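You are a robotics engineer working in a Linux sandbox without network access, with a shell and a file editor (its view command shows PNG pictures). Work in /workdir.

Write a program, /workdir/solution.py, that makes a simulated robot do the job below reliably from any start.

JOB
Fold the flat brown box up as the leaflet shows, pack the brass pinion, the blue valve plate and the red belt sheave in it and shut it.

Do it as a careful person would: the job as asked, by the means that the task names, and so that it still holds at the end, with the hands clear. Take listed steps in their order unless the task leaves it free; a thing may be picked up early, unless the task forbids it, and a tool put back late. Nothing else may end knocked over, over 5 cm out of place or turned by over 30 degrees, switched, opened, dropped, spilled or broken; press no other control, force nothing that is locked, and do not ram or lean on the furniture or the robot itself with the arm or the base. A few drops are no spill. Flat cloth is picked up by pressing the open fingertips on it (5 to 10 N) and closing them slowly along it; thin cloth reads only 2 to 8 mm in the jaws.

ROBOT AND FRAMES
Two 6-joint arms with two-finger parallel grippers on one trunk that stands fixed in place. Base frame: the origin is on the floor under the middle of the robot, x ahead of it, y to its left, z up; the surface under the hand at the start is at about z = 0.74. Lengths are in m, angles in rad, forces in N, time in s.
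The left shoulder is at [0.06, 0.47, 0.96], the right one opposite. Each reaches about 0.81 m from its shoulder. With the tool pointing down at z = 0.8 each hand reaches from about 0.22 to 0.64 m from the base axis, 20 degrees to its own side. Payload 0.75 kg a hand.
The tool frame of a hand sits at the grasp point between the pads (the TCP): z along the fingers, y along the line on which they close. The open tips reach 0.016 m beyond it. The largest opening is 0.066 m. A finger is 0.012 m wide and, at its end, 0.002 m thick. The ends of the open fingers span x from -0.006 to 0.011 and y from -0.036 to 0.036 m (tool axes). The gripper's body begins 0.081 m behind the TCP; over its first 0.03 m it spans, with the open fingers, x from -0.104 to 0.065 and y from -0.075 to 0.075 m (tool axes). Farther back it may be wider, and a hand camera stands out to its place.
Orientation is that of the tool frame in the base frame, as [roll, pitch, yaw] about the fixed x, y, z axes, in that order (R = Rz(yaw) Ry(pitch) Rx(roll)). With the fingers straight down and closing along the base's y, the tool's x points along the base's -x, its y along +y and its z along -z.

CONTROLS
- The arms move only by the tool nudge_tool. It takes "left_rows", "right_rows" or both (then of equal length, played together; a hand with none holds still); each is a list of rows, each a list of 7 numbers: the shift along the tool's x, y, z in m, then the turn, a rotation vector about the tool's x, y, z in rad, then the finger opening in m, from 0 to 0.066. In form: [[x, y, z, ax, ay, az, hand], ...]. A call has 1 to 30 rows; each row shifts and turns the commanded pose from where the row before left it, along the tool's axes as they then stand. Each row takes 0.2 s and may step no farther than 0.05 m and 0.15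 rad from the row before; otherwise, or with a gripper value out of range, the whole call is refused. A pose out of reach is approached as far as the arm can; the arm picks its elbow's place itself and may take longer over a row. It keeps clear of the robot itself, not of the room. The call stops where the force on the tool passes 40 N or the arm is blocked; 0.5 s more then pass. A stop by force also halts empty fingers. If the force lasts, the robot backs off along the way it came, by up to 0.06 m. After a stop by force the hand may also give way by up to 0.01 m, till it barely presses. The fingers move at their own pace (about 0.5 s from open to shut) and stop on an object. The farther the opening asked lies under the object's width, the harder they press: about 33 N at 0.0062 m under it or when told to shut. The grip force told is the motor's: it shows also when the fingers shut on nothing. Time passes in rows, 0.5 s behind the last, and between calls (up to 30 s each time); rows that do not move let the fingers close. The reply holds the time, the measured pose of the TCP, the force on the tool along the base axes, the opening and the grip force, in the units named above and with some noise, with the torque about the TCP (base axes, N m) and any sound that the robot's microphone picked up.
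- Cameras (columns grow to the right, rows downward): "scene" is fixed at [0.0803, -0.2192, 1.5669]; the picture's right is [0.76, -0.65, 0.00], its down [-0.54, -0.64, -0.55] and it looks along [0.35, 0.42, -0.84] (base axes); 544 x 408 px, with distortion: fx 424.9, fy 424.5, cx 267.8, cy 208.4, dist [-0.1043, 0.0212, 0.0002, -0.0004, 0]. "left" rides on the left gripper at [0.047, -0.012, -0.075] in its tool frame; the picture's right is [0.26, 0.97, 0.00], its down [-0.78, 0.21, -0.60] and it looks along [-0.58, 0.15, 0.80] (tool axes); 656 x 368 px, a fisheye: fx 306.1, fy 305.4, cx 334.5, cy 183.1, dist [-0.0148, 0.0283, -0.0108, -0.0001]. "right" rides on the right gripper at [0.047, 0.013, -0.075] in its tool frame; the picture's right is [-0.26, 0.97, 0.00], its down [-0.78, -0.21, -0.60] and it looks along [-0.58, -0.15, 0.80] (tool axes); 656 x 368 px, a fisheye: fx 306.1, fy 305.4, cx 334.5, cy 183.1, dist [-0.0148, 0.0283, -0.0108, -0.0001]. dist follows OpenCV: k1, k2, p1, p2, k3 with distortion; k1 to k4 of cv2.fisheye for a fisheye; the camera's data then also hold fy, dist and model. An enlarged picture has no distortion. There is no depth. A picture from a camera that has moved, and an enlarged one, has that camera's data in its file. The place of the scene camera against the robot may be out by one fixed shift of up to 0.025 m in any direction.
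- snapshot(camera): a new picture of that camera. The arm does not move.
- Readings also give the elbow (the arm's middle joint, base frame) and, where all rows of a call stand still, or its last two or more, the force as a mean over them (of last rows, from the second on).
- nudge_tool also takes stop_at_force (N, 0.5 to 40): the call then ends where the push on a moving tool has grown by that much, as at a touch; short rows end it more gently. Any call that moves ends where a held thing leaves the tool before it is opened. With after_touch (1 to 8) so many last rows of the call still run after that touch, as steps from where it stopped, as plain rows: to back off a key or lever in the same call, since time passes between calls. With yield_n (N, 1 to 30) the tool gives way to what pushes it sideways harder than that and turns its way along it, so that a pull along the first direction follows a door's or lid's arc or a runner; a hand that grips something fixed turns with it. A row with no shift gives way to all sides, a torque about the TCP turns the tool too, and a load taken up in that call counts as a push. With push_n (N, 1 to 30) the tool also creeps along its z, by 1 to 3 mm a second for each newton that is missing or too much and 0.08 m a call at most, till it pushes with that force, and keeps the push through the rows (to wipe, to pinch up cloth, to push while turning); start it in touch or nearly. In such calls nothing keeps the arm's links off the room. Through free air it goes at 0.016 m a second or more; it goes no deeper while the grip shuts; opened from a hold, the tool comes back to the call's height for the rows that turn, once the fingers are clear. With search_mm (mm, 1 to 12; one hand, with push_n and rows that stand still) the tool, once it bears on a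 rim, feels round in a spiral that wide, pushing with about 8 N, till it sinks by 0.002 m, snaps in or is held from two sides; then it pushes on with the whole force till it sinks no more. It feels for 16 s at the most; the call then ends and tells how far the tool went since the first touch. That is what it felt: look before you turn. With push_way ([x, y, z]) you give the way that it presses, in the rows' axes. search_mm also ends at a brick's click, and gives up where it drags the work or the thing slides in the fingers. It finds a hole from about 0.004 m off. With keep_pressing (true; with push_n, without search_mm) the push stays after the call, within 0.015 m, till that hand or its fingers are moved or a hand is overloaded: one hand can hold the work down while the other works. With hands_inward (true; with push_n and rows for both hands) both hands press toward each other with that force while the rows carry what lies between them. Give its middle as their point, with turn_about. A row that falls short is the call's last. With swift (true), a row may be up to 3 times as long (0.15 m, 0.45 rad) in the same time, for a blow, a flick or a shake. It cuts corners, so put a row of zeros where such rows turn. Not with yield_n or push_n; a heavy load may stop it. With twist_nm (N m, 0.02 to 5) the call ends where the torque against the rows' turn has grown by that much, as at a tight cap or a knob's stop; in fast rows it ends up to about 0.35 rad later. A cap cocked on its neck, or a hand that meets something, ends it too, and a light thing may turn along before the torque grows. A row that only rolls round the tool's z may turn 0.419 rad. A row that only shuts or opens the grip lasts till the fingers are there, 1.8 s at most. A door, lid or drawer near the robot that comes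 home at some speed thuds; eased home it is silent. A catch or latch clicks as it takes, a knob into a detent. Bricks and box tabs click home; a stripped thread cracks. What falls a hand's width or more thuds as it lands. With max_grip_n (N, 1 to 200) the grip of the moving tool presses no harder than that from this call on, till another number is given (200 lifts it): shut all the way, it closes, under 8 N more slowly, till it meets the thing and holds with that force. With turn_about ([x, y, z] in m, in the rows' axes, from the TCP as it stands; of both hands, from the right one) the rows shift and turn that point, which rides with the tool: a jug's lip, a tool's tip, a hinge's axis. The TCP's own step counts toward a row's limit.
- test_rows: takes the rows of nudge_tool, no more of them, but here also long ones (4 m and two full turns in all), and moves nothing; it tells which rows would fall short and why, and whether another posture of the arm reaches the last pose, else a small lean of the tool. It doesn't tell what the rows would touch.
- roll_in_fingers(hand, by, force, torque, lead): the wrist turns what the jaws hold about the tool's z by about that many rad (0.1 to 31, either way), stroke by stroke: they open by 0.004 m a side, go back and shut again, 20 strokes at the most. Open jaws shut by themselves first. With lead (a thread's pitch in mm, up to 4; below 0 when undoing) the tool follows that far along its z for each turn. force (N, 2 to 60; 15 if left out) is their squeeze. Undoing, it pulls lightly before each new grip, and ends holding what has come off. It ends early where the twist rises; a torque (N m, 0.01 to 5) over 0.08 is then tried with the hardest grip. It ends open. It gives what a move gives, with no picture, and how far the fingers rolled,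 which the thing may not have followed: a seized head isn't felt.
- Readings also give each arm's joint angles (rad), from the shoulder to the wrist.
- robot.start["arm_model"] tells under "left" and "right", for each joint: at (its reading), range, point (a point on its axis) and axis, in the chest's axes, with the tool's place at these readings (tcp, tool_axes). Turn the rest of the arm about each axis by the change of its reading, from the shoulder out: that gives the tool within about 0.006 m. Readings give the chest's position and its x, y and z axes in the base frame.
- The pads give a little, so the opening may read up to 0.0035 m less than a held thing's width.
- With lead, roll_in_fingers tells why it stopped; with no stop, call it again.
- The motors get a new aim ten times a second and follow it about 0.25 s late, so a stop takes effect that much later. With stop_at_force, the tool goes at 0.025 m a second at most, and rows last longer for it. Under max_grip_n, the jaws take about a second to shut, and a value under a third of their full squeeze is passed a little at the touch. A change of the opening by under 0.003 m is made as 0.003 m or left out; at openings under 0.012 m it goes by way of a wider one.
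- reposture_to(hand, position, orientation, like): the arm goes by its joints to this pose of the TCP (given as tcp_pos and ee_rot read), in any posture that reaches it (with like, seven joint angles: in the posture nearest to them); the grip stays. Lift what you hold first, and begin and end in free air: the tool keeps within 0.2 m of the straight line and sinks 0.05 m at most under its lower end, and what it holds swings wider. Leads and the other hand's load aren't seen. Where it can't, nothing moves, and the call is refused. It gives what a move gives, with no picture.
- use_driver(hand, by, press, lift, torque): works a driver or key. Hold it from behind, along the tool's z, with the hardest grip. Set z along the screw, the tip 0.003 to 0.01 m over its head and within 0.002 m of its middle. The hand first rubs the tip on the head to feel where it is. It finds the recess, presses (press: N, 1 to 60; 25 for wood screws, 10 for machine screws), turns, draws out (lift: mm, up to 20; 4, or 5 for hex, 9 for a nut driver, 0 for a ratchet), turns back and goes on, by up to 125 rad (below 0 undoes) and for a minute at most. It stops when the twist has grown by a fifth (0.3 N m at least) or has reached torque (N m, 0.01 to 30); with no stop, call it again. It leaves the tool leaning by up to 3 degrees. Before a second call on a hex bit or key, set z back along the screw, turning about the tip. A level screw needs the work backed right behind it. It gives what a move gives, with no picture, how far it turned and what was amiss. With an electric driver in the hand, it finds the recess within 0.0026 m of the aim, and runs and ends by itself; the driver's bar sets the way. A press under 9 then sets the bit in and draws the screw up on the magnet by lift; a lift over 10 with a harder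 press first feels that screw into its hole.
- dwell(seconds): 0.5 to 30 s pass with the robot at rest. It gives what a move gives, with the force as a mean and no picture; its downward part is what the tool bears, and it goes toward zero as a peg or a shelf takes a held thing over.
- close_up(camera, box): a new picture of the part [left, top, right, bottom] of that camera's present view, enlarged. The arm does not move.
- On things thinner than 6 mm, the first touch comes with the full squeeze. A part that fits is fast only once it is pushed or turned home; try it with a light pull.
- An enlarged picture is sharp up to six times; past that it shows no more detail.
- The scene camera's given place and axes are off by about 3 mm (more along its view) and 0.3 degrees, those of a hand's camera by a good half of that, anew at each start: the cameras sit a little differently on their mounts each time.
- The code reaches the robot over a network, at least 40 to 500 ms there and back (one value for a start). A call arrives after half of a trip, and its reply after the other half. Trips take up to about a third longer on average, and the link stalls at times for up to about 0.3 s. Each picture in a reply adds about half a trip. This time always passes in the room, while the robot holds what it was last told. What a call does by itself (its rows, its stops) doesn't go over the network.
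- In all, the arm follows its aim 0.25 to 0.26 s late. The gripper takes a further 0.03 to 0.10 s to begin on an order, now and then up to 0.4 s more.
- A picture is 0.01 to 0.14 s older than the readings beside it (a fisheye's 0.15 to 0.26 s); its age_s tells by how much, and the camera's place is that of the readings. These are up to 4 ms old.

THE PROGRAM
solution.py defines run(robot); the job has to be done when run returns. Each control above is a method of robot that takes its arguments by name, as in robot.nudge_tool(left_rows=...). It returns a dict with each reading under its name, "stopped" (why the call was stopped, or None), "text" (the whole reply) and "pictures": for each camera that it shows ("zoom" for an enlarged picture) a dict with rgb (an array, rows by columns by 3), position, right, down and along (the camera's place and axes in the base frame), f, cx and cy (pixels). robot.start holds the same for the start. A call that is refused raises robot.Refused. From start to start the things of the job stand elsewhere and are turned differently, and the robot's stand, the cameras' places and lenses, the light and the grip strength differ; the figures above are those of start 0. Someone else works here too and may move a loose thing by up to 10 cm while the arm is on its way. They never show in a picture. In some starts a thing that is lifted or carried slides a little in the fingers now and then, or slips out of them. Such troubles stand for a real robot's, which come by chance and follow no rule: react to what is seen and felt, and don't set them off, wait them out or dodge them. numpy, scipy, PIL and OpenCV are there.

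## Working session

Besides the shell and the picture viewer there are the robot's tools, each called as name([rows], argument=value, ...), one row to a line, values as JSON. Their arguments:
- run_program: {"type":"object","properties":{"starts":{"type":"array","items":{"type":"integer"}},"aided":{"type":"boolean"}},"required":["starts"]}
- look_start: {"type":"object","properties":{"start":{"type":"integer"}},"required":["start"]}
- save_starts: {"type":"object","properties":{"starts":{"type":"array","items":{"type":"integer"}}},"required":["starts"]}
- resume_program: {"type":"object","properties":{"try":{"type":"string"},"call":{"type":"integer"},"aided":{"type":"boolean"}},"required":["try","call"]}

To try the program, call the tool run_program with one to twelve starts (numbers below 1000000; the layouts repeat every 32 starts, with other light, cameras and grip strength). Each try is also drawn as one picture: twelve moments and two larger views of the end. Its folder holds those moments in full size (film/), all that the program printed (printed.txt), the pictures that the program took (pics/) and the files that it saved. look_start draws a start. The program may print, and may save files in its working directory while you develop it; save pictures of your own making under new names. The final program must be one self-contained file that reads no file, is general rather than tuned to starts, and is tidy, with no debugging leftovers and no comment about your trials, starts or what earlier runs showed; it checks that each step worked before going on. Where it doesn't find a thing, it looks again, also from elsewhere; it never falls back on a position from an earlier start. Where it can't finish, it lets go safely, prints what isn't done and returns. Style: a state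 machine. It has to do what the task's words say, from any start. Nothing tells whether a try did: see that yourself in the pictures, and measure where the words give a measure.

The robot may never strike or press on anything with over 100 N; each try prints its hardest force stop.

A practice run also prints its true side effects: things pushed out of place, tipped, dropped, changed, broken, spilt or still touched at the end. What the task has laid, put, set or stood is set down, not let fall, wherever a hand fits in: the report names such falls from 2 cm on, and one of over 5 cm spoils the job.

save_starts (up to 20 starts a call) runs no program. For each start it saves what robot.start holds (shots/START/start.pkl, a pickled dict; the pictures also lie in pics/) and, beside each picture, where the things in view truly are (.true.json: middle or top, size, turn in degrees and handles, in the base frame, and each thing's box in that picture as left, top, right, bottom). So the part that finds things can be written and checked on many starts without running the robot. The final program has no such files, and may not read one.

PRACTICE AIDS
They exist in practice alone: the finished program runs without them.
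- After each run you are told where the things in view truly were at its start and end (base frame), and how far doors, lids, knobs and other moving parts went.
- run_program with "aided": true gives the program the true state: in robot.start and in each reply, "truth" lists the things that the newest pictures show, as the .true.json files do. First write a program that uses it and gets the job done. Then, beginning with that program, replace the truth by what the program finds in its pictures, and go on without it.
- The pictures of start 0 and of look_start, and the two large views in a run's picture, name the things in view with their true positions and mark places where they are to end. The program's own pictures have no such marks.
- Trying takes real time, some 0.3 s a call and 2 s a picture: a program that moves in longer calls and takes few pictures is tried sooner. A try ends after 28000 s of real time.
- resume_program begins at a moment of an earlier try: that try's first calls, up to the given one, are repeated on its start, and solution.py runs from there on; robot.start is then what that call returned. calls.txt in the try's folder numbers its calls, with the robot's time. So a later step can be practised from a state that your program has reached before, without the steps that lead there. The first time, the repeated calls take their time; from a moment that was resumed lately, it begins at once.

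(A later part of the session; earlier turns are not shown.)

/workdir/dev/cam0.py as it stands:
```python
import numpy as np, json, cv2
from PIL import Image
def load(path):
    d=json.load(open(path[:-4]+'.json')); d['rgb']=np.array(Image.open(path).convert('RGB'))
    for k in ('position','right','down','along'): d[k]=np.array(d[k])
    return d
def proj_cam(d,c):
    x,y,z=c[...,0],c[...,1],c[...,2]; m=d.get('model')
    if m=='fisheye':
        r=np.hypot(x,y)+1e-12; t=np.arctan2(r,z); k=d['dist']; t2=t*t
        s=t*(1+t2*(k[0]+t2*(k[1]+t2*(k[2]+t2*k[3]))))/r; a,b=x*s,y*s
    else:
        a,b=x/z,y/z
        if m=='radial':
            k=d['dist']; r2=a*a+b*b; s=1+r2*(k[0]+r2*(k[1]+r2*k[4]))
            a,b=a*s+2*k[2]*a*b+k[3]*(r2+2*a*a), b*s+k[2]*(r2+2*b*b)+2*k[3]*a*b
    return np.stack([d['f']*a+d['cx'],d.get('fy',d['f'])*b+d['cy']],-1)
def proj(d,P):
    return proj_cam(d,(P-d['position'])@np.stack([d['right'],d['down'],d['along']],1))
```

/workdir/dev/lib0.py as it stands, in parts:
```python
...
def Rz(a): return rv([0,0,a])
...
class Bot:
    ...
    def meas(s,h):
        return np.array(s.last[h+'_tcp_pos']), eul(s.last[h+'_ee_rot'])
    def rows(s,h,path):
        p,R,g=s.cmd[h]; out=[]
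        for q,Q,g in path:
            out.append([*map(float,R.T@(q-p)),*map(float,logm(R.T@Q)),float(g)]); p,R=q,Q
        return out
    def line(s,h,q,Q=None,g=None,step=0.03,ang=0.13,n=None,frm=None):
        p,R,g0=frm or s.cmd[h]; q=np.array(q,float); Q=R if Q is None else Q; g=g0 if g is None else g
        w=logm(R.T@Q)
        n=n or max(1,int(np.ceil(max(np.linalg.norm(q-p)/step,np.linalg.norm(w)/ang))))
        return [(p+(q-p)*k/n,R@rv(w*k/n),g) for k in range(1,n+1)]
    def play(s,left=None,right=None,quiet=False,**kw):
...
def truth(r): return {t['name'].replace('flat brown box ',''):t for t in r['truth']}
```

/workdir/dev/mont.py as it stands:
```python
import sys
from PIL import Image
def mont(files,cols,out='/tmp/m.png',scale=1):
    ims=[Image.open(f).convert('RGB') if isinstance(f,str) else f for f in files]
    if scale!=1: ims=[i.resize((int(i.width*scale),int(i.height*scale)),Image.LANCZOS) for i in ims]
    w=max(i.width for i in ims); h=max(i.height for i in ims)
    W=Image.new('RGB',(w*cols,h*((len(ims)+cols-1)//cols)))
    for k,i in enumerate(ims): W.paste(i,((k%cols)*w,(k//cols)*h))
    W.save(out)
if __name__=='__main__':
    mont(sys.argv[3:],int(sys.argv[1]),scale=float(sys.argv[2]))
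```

View /tmp/m.png

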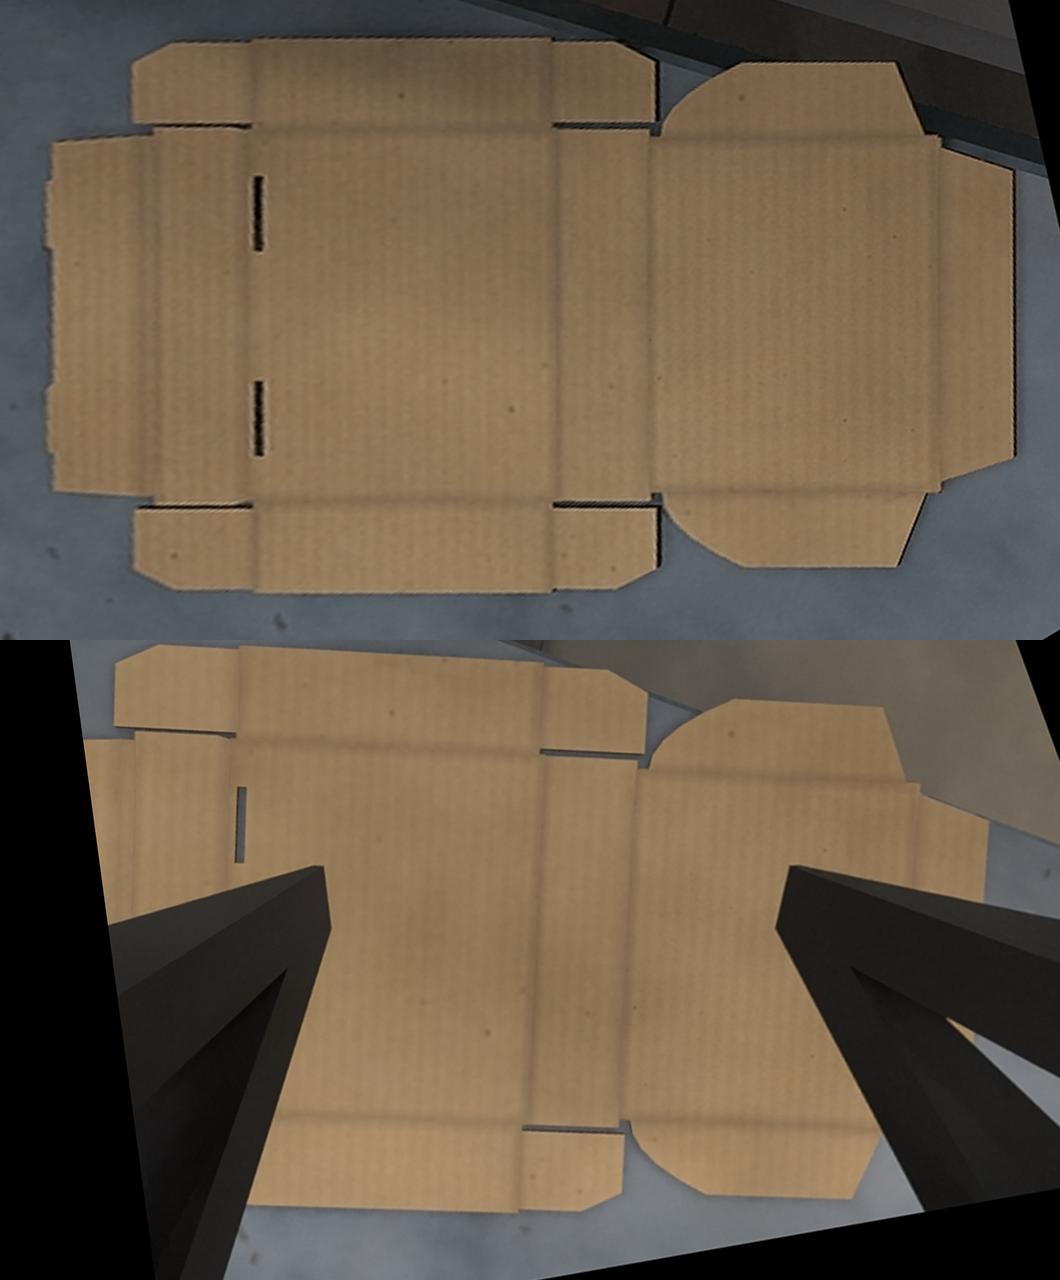

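```bash
cd /workdir; cat dev/lib0.py dev/cam0.py - > solution.py <<'E'
def run(robot):
    b=Bot(robot); S=robot.start['pictures']['scene']
    p=np.array([0.33,0.25,0.98]); los=p+[0,0,0.05]-S['position']; los/=np.linalg.norm(los)
    z=np.array([0,0,-1.]); z-=los*(z@los); z/=np.linalg.norm(z); L=[]
    for name,x,g in (('a',-los,0.066),('b',-los,0.0),('c',np.cross(los,z),0.066),('d',-np.cross(los,z),0.0)):
        R=np.stack([x,np.cross(z,x),z],1)
        try: r=robot.reposture_to(hand='left',position=list(p),orientation=list(Rot.from_matrix(R).as_euler('xyz')))
        except robot.Refused as e: print(e); continue
        b.last=r; b.cmd['left']=[p,R,g]; b.play(left=b.line('left',p,R,g,n=3))
        q,Q=b.meas('left')
        for dz,hw in ((-0.08,100),(-0.03,48)):
            c=proj(S,q+Q@[0,0,dz]); r=robot.close_up(camera='scene',box=[int(max(0,c[0]-hw)),int(max(0,c[1]-hw)),int(c[0]+hw),int(c[1]+hw)])
            L.append((name,q,Q,r['pictures']['zoom']))
        r=robot.snapshot(camera='left'); L.append((name,q,Q,r['pictures']['left']))
    pickle.dump(L,open('grip.pkl','wb'))
E
```

```text
(no output)
```

run_program(starts=[2])

```text
start 2: the program ran to its end; ended at 24 s after 20 calls; force stops 0; side effects: none; picture: runs/004_start2/film.png
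truly, at the start (base frame, m): flat brown box middle [0.41, 0.209, 0.741], turned 17.0 degrees; brass pinion middle [0.513, -0.178, 0.749], turned -158.0 degrees; flat brown box inside top [0.409, 0.21, 0.743], turned 17.0 degrees; blue valve plate middle [0.365, -0.1, 0.749], turned 62.0 degrees; red belt sheave middle [0.365, -0.229, 0.749], turned 7.0 degrees; flat brown box left front ear middle [0.33, 0.078, 0.741], turned to -0.0 degrees (shut 90.0, open 0.0); flat brown box left side middle [0.3, 0.175, 0.741], turned to 0.0 degrees (shut 90.0, open 0.0); flat brown box front wall middle [0.438, 0.114, 0.741], turned to -0.0 degrees (shut 90.0, open 0.0); flat brown box wall top middle [0.446, 0.089, 0.741], turned to -0.0 degrees (shut 90.0, open 0.0); flat brown box inner wall middle [0.453, 0.064, 0.741], turned to 0.0 degrees (shut 90.0, open 0.0); flat brown box left back ear middle [0.272, 0.27, 0.741], turned to 0.0 degrees (shut 90.0, open 0.0); flat brown box back wall middle [0.381, 0.303, 0.741], turned to -0.0 degrees (shut 90.0, open 0.0); flat brown box right front ear middle [0.548, 0.144, 0.741], turned to -0.0 degrees (shut 90.0, open 0.0); flat brown box right side middle [0.519, 0.242, 0.741], turned to 0.0 degrees (shut 90.0, open 0.0); flat brown box left lid wing middle [0.253, 0.366, 0.741], turned to 0.0 degrees (shut 90.0, open 0.0); flat brown box right back ear middle [0.49, 0.336, 0.741], turned to 0.0 degrees (shut 90.0, open 0.0)
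truly, at the end (base frame, m): flat brown box middle [0.41, 0.209, 0.741], turned 17.0 degrees; brass pinion middle [0.513, -0.178, 0.749], turned -158.0 degrees; flat brown box inside top [0.409, 0.21, 0.743], turned 17.0 degrees; blue valve plate middle [0.365, -0.1, 0.749], turned 62.0 degrees; red belt sheave middle [0.365, -0.229, 0.749], turned 7.0 degrees; flat brown box left back ear middle [0.272, 0.27, 0.741], turned to 0.0 degrees (shut 90.0, open 0.0); flat brown box back wall middle [0.381, 0.303, 0.741], turned to -0.0 degrees (shut 90.0, open 0.0); flat brown box left side middle [0.3, 0.175, 0.741], turned to 0.0 degrees (shut 90.0, open 0.0); flat brown box left lid wing middle [0.253, 0.366, 0.741], turned to 0.0 degrees (shut 90.0, open 0.0); flat brown box lid middle [0.353, 0.393, 0.741], turned to -0.0 degrees (shut 90.0, open 0.0); flat brown box left front ear middle [0.33, 0.078, 0.741], turned to -0.0 degrees (shut 90.0, open 0.0); flat brown box front wall middle [0.438, 0.114, 0.741], turned to -0.0 degrees (shut 90.0, open 0.0); flat brown box right back ear middle [0.49, 0.336, 0.741], turned to 0.0 degrees (shut 90.0, open 0.0); flat brown box right side middle [0.519, 0.242, 0.741], turned to 0.0 degrees (shut 90.0, open 0.0); flat brown box wall top middle [0.446, 0.089, 0.741], turned to -0.0 degrees (shut 90.0, open 0.0); flat brown box right lid wing middle [0.452, 0.426, 0.741], turned to 0.0 degrees (shut 90.0, open 0.0)
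truly, parts that move: flat brown box left front ear turns from 90 (shut) to 0 (open) degrees: -0 at the start, -0 to -0 on the way, -0 at the end; flat brown box left side turns from 90 (shut) to 0 (open) degrees: 0 at the start, 0 to 0 on the way, 0 at the end; flat brown box front wall turns from 90 (shut) to 0 (open) degrees: -0 at the start, -0 to -0 on the way, -0 at the end; flat brown box wall top turns from 90 (shut) to 0 (open) degrees: -0 at the start, -0 to -0 on the way, -0 at the end; flat brown box inner wall turns from 90 (shut) to 0 (open) degrees: 0 at the start, 0 to 0 on the way, 0 at the end; flat brown box left back ear turns from 90 (shut) to 0 (open) degrees: 0 at the start, 0 to 0 on the way, 0 at the end; flat brown box back wall turns from 90 (shut) to 0 (open) degrees: -0 at the start, -0 to -0 on the way, -0 at the end; flat brown box right front ear turns from 90 (shut) to 0 (open) degrees: -0 at the start, -0 to -0 on the way, -0 at the end
t=3.4 left p=[0.3289 0.2484 0.9767] err_mm=[-1.1 -1.6 -3.3] rot_deg=[ 0.3  0.2 -0. ] F=[1.2, -0.9, 3.0] w=0.066 q=[0.757, 0.309, 0.0, 1.513, -0.12, 1.794, -0.253]
t=8.5 left p=[0.3287 0.2486 0.9763] err_mm=[-1.3 -1.4 -3.7] rot_deg=[ 0.2  0.3 -0.3] F=[-3.1, -0.5, 0.3] w=0.0 q=[0.757, 0.309, 0.0, 1.515, -0.12, 1.794, -0.258]
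t=14.5 left p=[0.3282 0.2492 0.9762] err_mm=[-1.8 -0.8 -3.8] rot_deg=[ 0.5  0.6 -0.2] F=[-1.6, 1.3, 1.5] w=0.066 q=[0.757, 0.311, 0.0, 1.515, -0.122, 1.798, -1.829]
t=21.8 left p=[0.3287 0.2491 0.9759] err_mm=[-1.3 -0.9 -4.1] rot_deg=[ 0.4  0.4 -0.2] F=[1.6, -0.2, 1.3] w=0.0 q=[0.756, 0.311, 0.0, 1.515, -0.12, 1.796, 1.314]
```

```bash
cd /workdir; ls runs/004*/ ; cat runs/004*/printed.txt | cut -c1-200; python3 - <<'E'
import sys,pickle,glob; sys.path.insert(0,'dev')
from cam0 import *
from mont import mont
L=pickle.load(open(glob.glob('runs/004*/**/grip.pkl',recursive=True)[0],'rb'))
out=[]
for i,(n,q,Q,d) in enumerate(L):
    if d.get('model')=='fisheye': continue
    s=0.5 if i%3==0 else 0.25
    A,Z=np.meshgrid((np.arange(560)-280)*s,(np.arange(560)-(460 if i%3==0 else 440))*s)
    P=(np.stack([0*A,A,Z],-1) if n in 'ab' else np.stack([A,0*A,Z],-1))/1000@Q.T+q
    px=proj(d,P).astype(np.float32); im=cv2.remap(d['rgb'],px[...,0],px[...,1],cv2.INTER_CUBIC)
    im=(255*(im/255.)**0.55).astype(np.uint8)
    st=50 if s==0.5 else 20
    for k in range(-300,300,st):
        x=int(280+k/s); y=int((460 if i%3==0 else 440)+k/s)
        if 0<=x<560: im[::4,x]=(255,0,0); cv2.putText(im,str(k),(x,550),0,0.4,(255,0,0))
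        if 0<=y<560: im[y,::4]=(255,0,0); cv2.putText(im,str(k),(0,y),0,0.4,(255,0,0))
    out.append(Image.fromarray(im))
mont(out,4)
E
```

```text
calls.txt
film
film.png
grip.pkl
pics
printed.txt
solution.py
t=3.4 left p=[0.3289 0.2484 0.9767] err_mm=[-1.1 -1.6 -3.3] rot_deg=[ 0.3  0.2 -0. ] F=[1.2, -0.9, 3.0] w=0.066 q=[0.757, 0.309, 0.0, 1.513, -0.12, 1.794, -0.253]
t=8.5 left p=[0.3287 0.2486 0.9763] err_mm=[-1.3 -1.4 -3.7] rot_deg=[ 0.2  0.3 -0.3] F=[-3.1, -0.5, 0.3] w=0.0 q=[0.757, 0.309, 0.0, 1.515, -0.12, 1.794, -0.258]
t=14.5 left p=[0.3282 0.2492 0.9762] err_mm=[-1.8 -0.8 -3.8] rot_deg=[ 0.5  0.6 -0.2] F=[-1.6, 1.3, 1.5] w=0.066 q=[0.757, 0.311, 0.0, 1.515, -0.122, 1.798, -1.829]
t=21.8 left p=[0.3287 0.2491 0.9759] err_mm=[-1.3 -0.9 -4.1] rot_deg=[ 0.4  0.4 -0.2] F=[1.6, -0.2, 1.3] w=0.0 q=[0.756, 0.311, 0.0, 1.515, -0.12, 1.796, 1.314]
```

View /tmp/m.png

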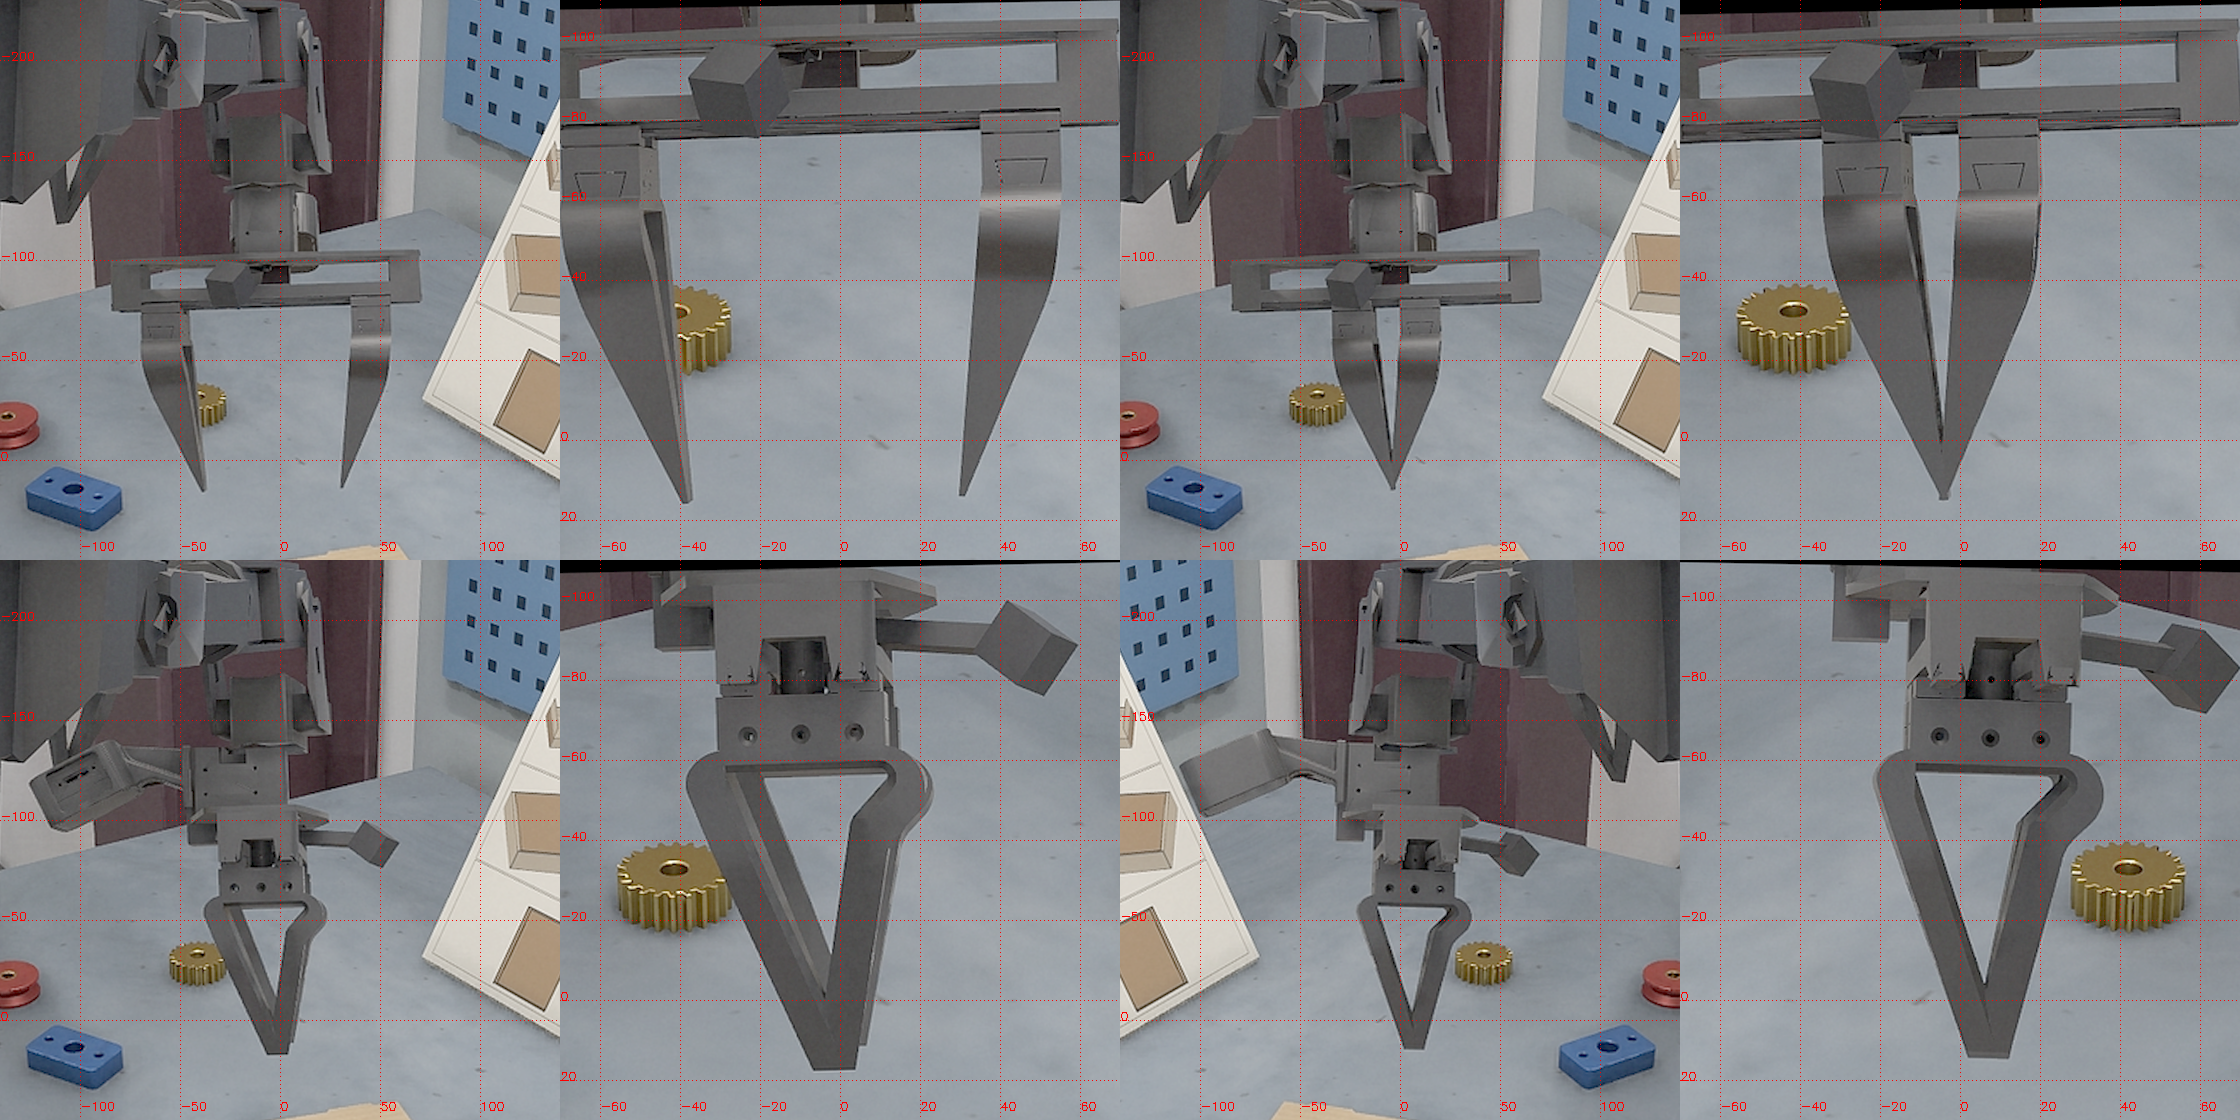

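```bash
cd /workdir; cat >> dev/lib0.py <<'E'
def angles(r):
    T=truth(r); B=T.get('flat brown box',{})
    ab=lambda n:''.join(w[0] for w in n.split()).upper()
    return f"box {B.get('centre')} yaw {B.get('yaw')} tilt {B.get('tilt')} | "+' '.join(f"{ab(n)}={t['now']:.0f}" for n,t in sorted(T.items()) if 'now' in t)
def toolR(z,y):
    z=np.array(z,float); z/=np.linalg.norm(z); y=np.array(y,float); y=y-z*(y@z); y/=np.linalg.norm(y)
    return np.stack([np.cross(y,z),y,z],1)
E
cat dev/lib0.py dev/cam0.py - > solution.py <<'E'
def run(robot):
    b=Bot(robot); T=truth(robot.start); B=T['flat brown box']; c=np.array(B['centre']); c[2]=0.74; a=np.radians(B['yaw']); A=Rz(a)
    W=lambda u,v,w: c+A@np.array([u,v,w])/1000
    def tcp(tip,R,g,side=0): return tip-R@np.array([0.002,side*(g/2+0.002),0.016])
    # right hand holds the base
    R=toolR(A@[0,0.6,-1],A@[1,0,0]); 
    if R[:,0]@[0,0,1]>0: pass
    R=toolR(A@[0,0.6,-1],A@[-1,0,0])
    b.play(right=b.line('right',tcp(W(0,0,40),R,0),R,0.04))
    r=b.play(right=b.line('right',tcp(W(0,0,-25),R,0),step=0.005),stop_at_force=6); print(r['text'])
    b.cmd['right']=[*b.meas('right'),0.04]
    r=b.play(right=b.line('right',b.cmd['right'][0]))
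    # left hand scoops the left side
    R=toolR(A@[0.7,-0.0,-1],A@[0,1,0]); R=toolR(A@[0.7,-0.0,-1],A@[1,0,0]); g=0.0
    b.play(left=b.line('left',tcp(W(-160,20,120),R,g),R,g))
    b.play(left=b.line('left',tcp(W(-160,20,30),R,g),R,g))
    r=b.play(left=b.line('left',tcp(W(-160,20,-25),R,g),step=0.005),stop_at_force=4); print(r['text'])
    b.cmd['left']=[*b.meas('left'),g]
    r=b.play(left=b.line('left',b.cmd['left'][0]))
    p0=b.cmd['left'][0].copy()
    for k in range(1,9):
        r=b.play(left=b.line('left',p0+A@[0.005*k,0,0],n=2)); print(angles(r))
        if k in (3,6): robot.snapshot(camera='left'); robot.snapshot(camera='scene')
    for k in range(1,6):
        r=b.play(left=b.line('left',p0+A@[0.04+0.002*k,0,0.006*k],n=2)); print(angles(r))
    robot.snapshot(camera='left'); robot.snapshot(camera='scene')
E
```

```text
(no output)
```

run_program(starts=[14], aided=true)

```text
start 14: the program ran to its end; ended at 35 s after 26 calls; force stops 0; side effects: sb box is still touched; picture: runs/005_start14/film.png
truly, at the start (base frame, m): flat brown box middle [0.419, 0.017, 0.741], turned -7.0 degrees; brass pinion middle [0.292, -0.276, 0.749], turned -168.0 degrees; flat brown box inside top [0.419, 0.019, 0.743], turned -7.0 degrees; blue valve plate middle [0.323, -0.189, 0.749], turned 29.0 degrees; red belt sheave middle [0.602, -0.138, 0.749], turned -168.0 degrees; flat brown box left back ear middle [0.319, 0.13, 0.741], turned to 0.0 degrees (shut 90.0, open 0.0); flat brown box left side middle [0.306, 0.032, 0.741], turned to 0.0 degrees (shut 90.0, open 0.0); flat brown box back wall middle [0.432, 0.116, 0.741], turned to -0.0 degrees (shut 90.0, open 0.0); flat brown box left lid wing middle [0.341, 0.225, 0.741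], turned to 0.0 degrees (shut 90.0, open 0.0); flat brown box lid middle [0.444, 0.209, 0.741], turned to 0.0 degrees (shut 90.0, open 0.0); flat brown box left front ear middle [0.292, -0.069, 0.741], turned to -0.0 degrees (shut 90.0, open 0.0); flat brown box inner wall middle [0.399, -0.132, 0.741], turned to 0.0 degrees (shut 90.0, open 0.0); flat brown box front wall middle [0.406, -0.081, 0.741], turned to -0.0 degrees (shut 90.0, open 0.0); flat brown box right back ear middle [0.545, 0.1, 0.741], turned to 0.0 degrees (shut 90.0, open 0.0); flat brown box wall top middle [0.402, -0.107, 0.741], turned to -0.0 degrees (shut 90.0, open 0.0); flat brown box right side middle [0.532, 0.002, 0.741], turned to 0.0 degrees (shut 90.0, open 0.0)
truly, at the end (base frame, m): flat brown box middle [0.42, 0.02, 0.741], turned -7.0 degrees; brass pinion middle [0.292, -0.276, 0.749], turned -168.0 degrees; flat brown box inside top [0.42, 0.022, 0.743], turned -7.0 degrees; blue valve plate middle [0.323, -0.189, 0.749], turned 29.0 degrees; red belt sheave middle [0.602, -0.138, 0.749], turned -168.0 degrees; flat brown box front wall middle [0.407, -0.078, 0.742], turned to 0.0 degrees (shut 90.0, open 0.0); flat brown box left side middle [0.307, 0.035, 0.742], turned to 0.0 degrees (shut 90.0, open 0.0); flat brown box right side middle [0.533, 0.005, 0.742], turned to 0.0 degrees (shut 90.0, open 0.0); flat brown box wall top middle [0.404, -0.104, 0.742], turned to -0.0 degrees (shut 90.0, open 0.0); flat brown box back wall middle [0.433, 0.118, 0.741], turned to 0.0 degrees (shut 90.0, open 0.0); flat brown box left back ear middle [0.32, 0.133, 0.742], turned to 0.0 degrees (shut 90.0, open 0.0); flat brown box inner wall middle [0.401, -0.129, 0.742], turned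 to -0.0 degrees (shut 90.0, open 0.0); flat brown box right front ear middle [0.52, -0.096, 0.742], turned to 0.0 degrees (shut 90.0, open 0.0); flat brown box left front ear middle [0.294, -0.066, 0.742], turned to 0.0 degrees (shut 90.0, open 0.0); flat brown box right back ear middle [0.546, 0.103, 0.742], turned to 0.0 degrees (shut 90.0, open 0.0); flat brown box left lid wing middle [0.343, 0.228, 0.742], turned to 0.0 degrees (shut 90.0, open 0.0)
truly, parts that move: flat brown box left back ear turns from 90 (shut) to 0 (open) degrees: 0 at the start, 0 to 0 on the way, 0 at the end; flat brown box left side turns from 90 (shut) to 0 (open) degrees: 0 at the start, 0 to 0 on the way, 0 at the end; flat brown box back wall turns from 90 (shut) to 0 (open) degrees: -0 at the start, -0 to -0 on the way, 0 at the end; flat brown box left lid wing turns from 90 (shut) to 0 (open) degrees: 0 at the start, 0 to 0 on the way, 0 at the end; flat brown box lid turns from 90 (shut) to 0 (open) degrees: 0 at the start, 0 to 0 on the way, -0 at the end; flat brown box left front ear turns from 90 (shut) to 0 (open) degrees: -0 at the start, -0 to -0 on the way, 0 at the end; flat brown box inner wall turns from 90 (shut) to 0 (open) degrees: 0 at the start, 0 to 0 on the way, -0 at the end; flat brown box front wall turns from 90 (shut) to 0 (open) degrees: -0 at the start, -0 to -0 on the way, 0 at the end
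w -7.0 tilt 0 | BW=0 FW=0 IW=-0 LBE=0 LFE=0 LLW=0 LS=0 RBE=0 RFE=0 RS=0 WT=-0
t=22.1 left p=[0.2679 0.0513 0.8158] err_mm=[-15.4   2.2  -2.9] rot_deg=[ 0.4  0.2 -0.7] F=[-3.2, 6.0, 3.7] w=0.0 q=[1.342, 0.522, 0.0, 1.834, -0.901, 0.763, 0.312]
box [0.42, 0.02, 0.741] yaw -7.0 tilt 0 | BW=0 FW=0 IW=-0 LBE=0 LFE=0 LLW=0 LS=0 RBE=0 RFE=0 RS=0 WT=-0
t=23.4 left p=[0.2772 0.0535 0.8138] err_mm=[-11.1   5.1  -4.9] rot_deg=[ 0.9  0.3 -0.3] F=[-3.3, 8.1, 1.5] w=0.0 q=[1.321, 0.531, 0.0, 1.826, -0.901, 0.761, 0.297]
box [0.42, 0.02, 0.741] yaw -7.0 tilt 0 | BW=0 FW=0 IW=-0 LBE=0 LFE=0 LLW=0 LS=0 RBE=0 RFE=0 RS=0 WT=-0
t=25.7 left p=[0.2824 0.0528 0.8141] err_mm=[-10.8   5.   -4.6] rot_deg=[ 0.9  0.3 -0.3] F=[-3.4, 7.5, 2.7] w=0.0 q=[1.311, 0.534, 0.0, 1.817, -0.899, 0.757, 0.284]
box [0.42, 0.02, 0.741] yaw -7.0 tilt 0 | BW=0 FW=0 IW=-0 LBE=0 LFE=0 LLW=0 LS=0 RBE=0 RFE=0 RS=0 WT=-0
t=26.9 left p=[0.2862 0.0522 0.8143] err_mm=[-12.    5.   -4.4] rot_deg=[ 0.9  0.3 -0.3] F=[-3.6, 7.3, 2.5] w=0.0 q=[1.302, 0.538, 0.0, 1.81, -0.897, 0.754, 0.274]
box [0.42, 0.02, 0.741] yaw -7.0 tilt 0 | BW=0 FW=0 IW=-0 LBE=0 LFE=0 LLW=0 LS=0 RBE=0 RFE=0 RS=0 WT=-0
t=28.2 left p=[0.2873 0.0528 0.8139] err_mm=[-12.9   5.8 -10.8] rot_deg=[ 1.4  0.5 -0.5] F=[-2.0, 3.7, -2.5] w=0.0 q=[1.297, 0.539, 0.0, 1.805, -0.888, 0.757, 0.255]
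box [0.42, 0.02, 0.741] yaw -7.0 tilt 0 | BW=0 FW=0 IW=-0 LBE=0 LFE=0 LLW=0 LS=0 RBE=0 RFE=0 RS=0 WT=-0
t=29.4 left p=[0.2889 0.0531 0.8153] err_mm=[-13.3   6.4 -15.4] rot_deg=[ 1.9  0.7 -0.5] F=[-1.8, 2.3, -3.6] w=0.0 q=[1.293, 0.539, 0.0, 1.798, -0.873, 0.766, 0.232]
box [0.42, 0.02, 0.741] yaw -7.0 tilt 0 | BW=0 FW=0 IW=-0 LBE=0 LFE=0 LLW=0 LS=0 RBE=0 RFE=0 RS=0 WT=-0
t=30.7 left p=[0.2909 0.0531 0.8201] err_mm=[-13.3   6.6 -16.6] rot_deg=[ 2.1  0.7 -0.5] F=[-0.6, 0.3, -5.5] w=0.0 q=[1.29, 0.529, 0.0, 1.792, -0.86, 0.775, 0.209]
box [0.42, 0.02, 0.741] yaw -7.0 tilt 0 | BW=0 FW=0 IW=-0 LBE=0 LFE=0 LLW=0 LS=0 RBE=0 RFE=0 RS=0 WT=-0
t=32.0 left p=[0.2939 0.0527 0.8258] err_mm=[-12.2   6.4 -16.9] rot_deg=[ 2.   0.7 -0.5] F=[-0.2, 1.5, -4.8] w=0.0 q=[1.283, 0.52, 0.0, 1.784, -0.848, 0.784, 0.187]
box [0.42, 0.02, 0.741] yaw -7.0 tilt 0 | BW=0 FW=0 IW=-0 LBE=0 LFE=0 LLW=0 LS=0 RBE=0 RFE=0 RS=0 WT=-0
t=33.2 left p=[0.2967 0.0525 0.8316] err_mm=[-11.4   6.5 -17.1] rot_deg=[ 2.   0.7 -0.5] F=[-1.3, 1.1, -5.2] w=0.0 q=[1.276, 0.511, 0.0, 1.777, -0.836, 0.792, 0.164]
box [0.42, 0.02, 0.741] yaw -7.0 tilt 0 | BW=0 FW=0 IW=-0 LBE=0 LFE=0 LLW=0 LS=0 RBE=0 RFE=0 RS=0 WT=-0
```

```bash
cd /workdir; head -50 runs/005*/printed.txt | grep -v '^\(chest\|right_elb\|left_elb\)' | cut -c1-200
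```

```text
t=3.5 right p=[0.4209 0.0038 0.7906] err_mm=[ 2.7 -6.7 -4.1] rot_deg=[-0.7 -0.2 -0.5] F=[-5.7, -7.1, 2.9] w=0.04 q=[0.822, 0.806, 0.0, 1.333, 0.52, 0.623, -0.988]
STOPPED stopped in row 10 (right hand): the force on the tool changed by as much as was asked; the commanded pose now lies on the row's line, as far along as the tool got
t=6.3 right p=[0.4225 0.0077 0.7614] err_mm=[ 4.3 -2.8 31.7] rot_deg=[-0.  -0.3 -0.4] F=[3.1, 2.9, 0.6] w=0.0398 q=[0.824, 0.874, 0.0, 1.318, 0.576, 0.569, -1.051]
clock: 6.3
left_tcp_pos: [0.342, 0.0896, 1.0067]
left_ee_rot: [3.124, -0.012, 3.138]
left_contact_force: [1.5, -3.5, 1.6]
left_torque: [0.06, 0.01, 0.02]
left_gripper_width: 0.0661
left_finger_force: 0.0
left_joint angles: [0.934, 0.426, 0.0, 1.152, 0.0, 1.587, 0.929]
right_tcp_pos: [0.4225, 0.0077, 0.7614]
right_ee_rot: [-3.135, 0.541, -1.696]
right_contact_force: [3.1, 2.9, 0.6]
right_torque: [0.09, -0.01, -0.03]
right_gripper_width: 0.0398
right_finger_force: 0.1
right_joint angles: [0.824, 0.874, 0.0, 1.318, 0.576, 0.569, -1.051]
right joints allow a turn about the tool's z of: [4.014, -1.92]
stopped in row 10 (right hand): the force on the tool changed by as much as was asked; the commanded pose now lies on the row's line, as far along as the tool got
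t=7.4 right p=[0.4225 0.0077 0.7614] err_mm=[0. 0. 0.] rot_deg=[0. 0. 0.] F=[3.1, 3.4, -0.4] w=0.0398 q=[0.824, 0.874, 0.0, 1.318, 0.576, 0.569, -1.051]
t=11.1 left p=[0.2573 0.0555 0.8713] err_mm=[ 4.   0.  -1.8] rot_deg=[-0.2 -0.2  1.1] F=[2.1, -6.5, -2.5] w=0.0 q=[1.368, 0.394, 0.0, 1.819, -0.785, 0.89, 0.194]
t=12.6 left p=[0.2584 0.0522 0.8195] err_mm=[ 5.1 -3.3 36.4] rot_deg=[-0.9 -0.6  0.3] F=[0.8, -1.3, 2.7] w=0.0 q=[1.368, 0.508, 0.0, 1.848, -0.901, 0.778, 0.346]
t=13.6 left p=[0.2585 0.0521 0.8187] err_mm=[ 5.2 -3.4 90.6] rot_deg=[-1.  -0.7  0.4] F=[0.8, -1.7, 3.7] w=0.0 q=[1.368, 0.508, 0.0, 1.848, -0.902, 0.778, 0.349]
clock: 13.6
left_tcp_pos: [0.2585, 0.0521, 0.8187]
left_ee_rot: [2.517, 0.016, 1.456]
left_contact_force: [0.8, -1.7, 3.7]
left_torque: [0.06, 0.0, 0.02]
left_gripper_width: 0.0
left_finger_force: 25.9
left_joint angles: [1.368, 0.508, 0.0, 1.848, -0.902, 0.778, 0.349]
left hand out of reach, approached as far as the arm can: row 1 (row 1: the arm would meet the robot's body; short by 0.004 m and 0.0 rad)
right_tcp_pos: [0.4225, 0.0077, 0.7614]
right_ee_rot: [-3.135, 0.541, -1.696]
right_contact_force: [2.8, 2.7, -0.1]
right_torque: [0.06, -0.01, -0.03]
right_gripper_width: 0.0398
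right_finger_force: 0.2
right_joint angles: [0.824, 0.874, 0.0, 1.318, 0.576, 0.571, -1.051]
left joints allow a turn about the tool's z of: [0.0, -2.618]
t=14.7 left p=[0.2585 0.0522 0.8185] err_mm=[ 0.   0.1 -0.2] rot_deg=[ 0.  -0.  -0.1] F=[0.1, -1.2, 3.1] w=0.0 q=[1.368, 0.51, 0.0, 1.848, -0.902, 0.778, 0.349]
```

View /workdir/runs/005_start14/film.png

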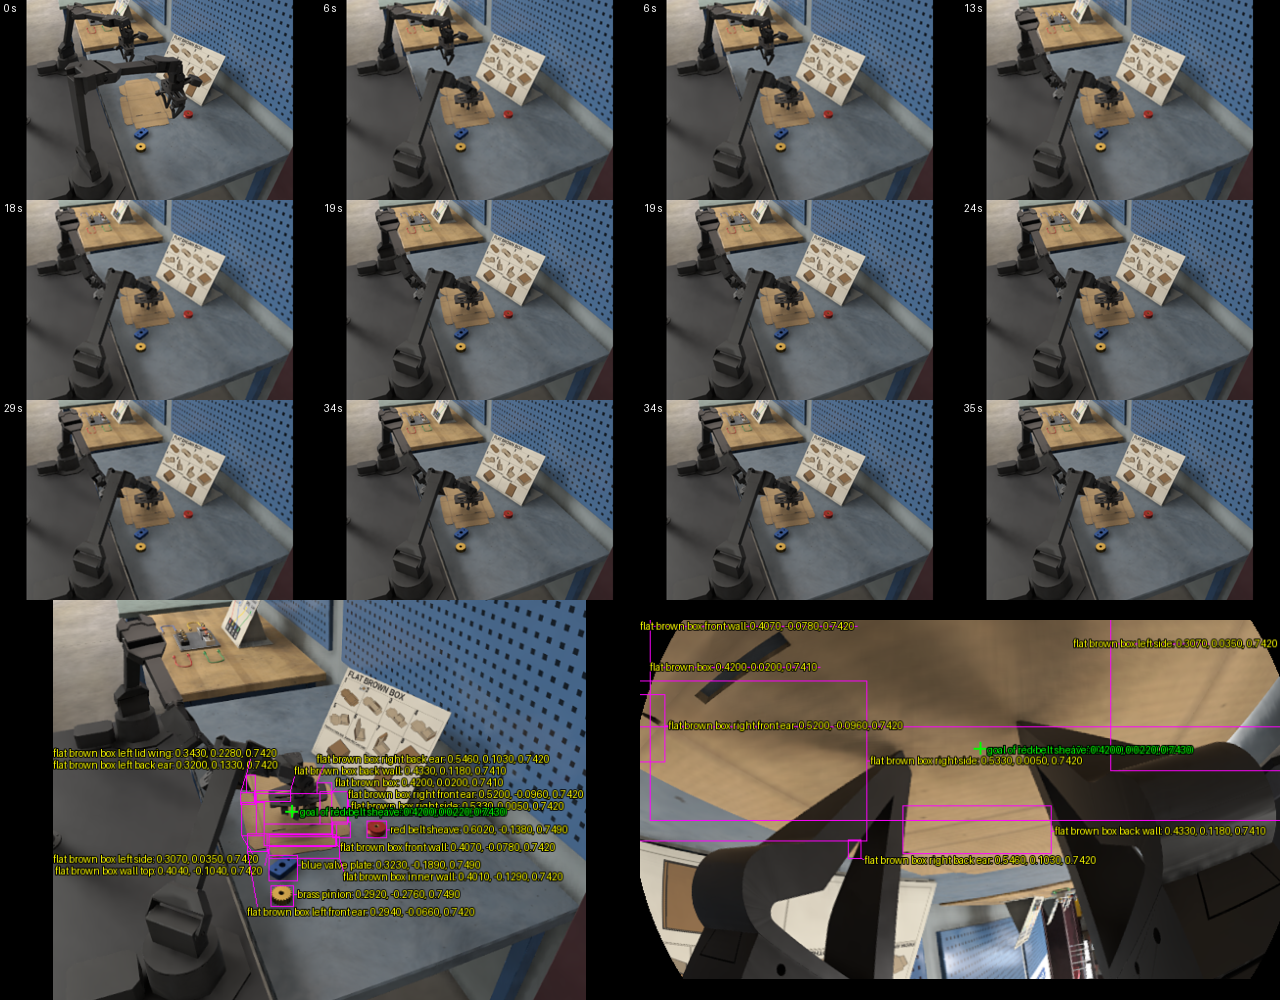

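```bash
cd /workdir; cat dev/lib0.py dev/cam0.py - > solution.py <<'E'
def run(robot):
    b=Bot(robot); T=truth(robot.start); B=T['flat brown box']; c=np.array(B['centre']); c[2]=0.74; a=np.radians(B['yaw']); A=Rz(a)
    W=lambda u,v,w: c+A@np.array([u,v,w])/1000
    def tcp(tip,R,g,side=0): return tip-R@np.array([0.002,side*(g/2+0.002),0.016])
    R=toolR(A@[0,0.6,-1],A@[-1,0,0])
    b.play(right=b.line('right',tcp(W(0,0,40),R,0),R,0.04))
    r=b.play(right=b.line('right',tcp(W(0,0,-8),R,0),step=0.005))
    R=toolR(A@[0,-0.8,-1],A@[0,1,0]); g=0.0
    print(robot.test_rows(left_rows=b.rows('left',b.line('left',tcp(W(0,330,120),R,g),R,g)))['text'])
    b.play(left=b.line('left',tcp(W(0,330,120),R,g),R,g))
    b.play(left=b.line('left',tcp(W(0,330,30),R,g),R,g))
    for w in (15,10,5,0,-5,-10): r=b.play(left=b.line('left',tcp(W(0,330,w),R,g),step=0.005))
    robot.snapshot(camera='left')
    for v in range(325,260,-5):
        r=b.play(left=b.line('left',tcp(W(0,v,-10),R,g),n=2)); print(v,angles(r))
        if v in (300,280): robot.snapshot(camera='left'); robot.snapshot(camera='scene')
    for k in range(1,6):
        r=b.play(left=b.line('left',tcp(W(0,265-2*k,-10+8*k),R,g),n=2)); print(angles(r))
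    robot.snapshot(camera='left'); robot.snapshot(camera='scene')
E
```

```text
(no output)
```

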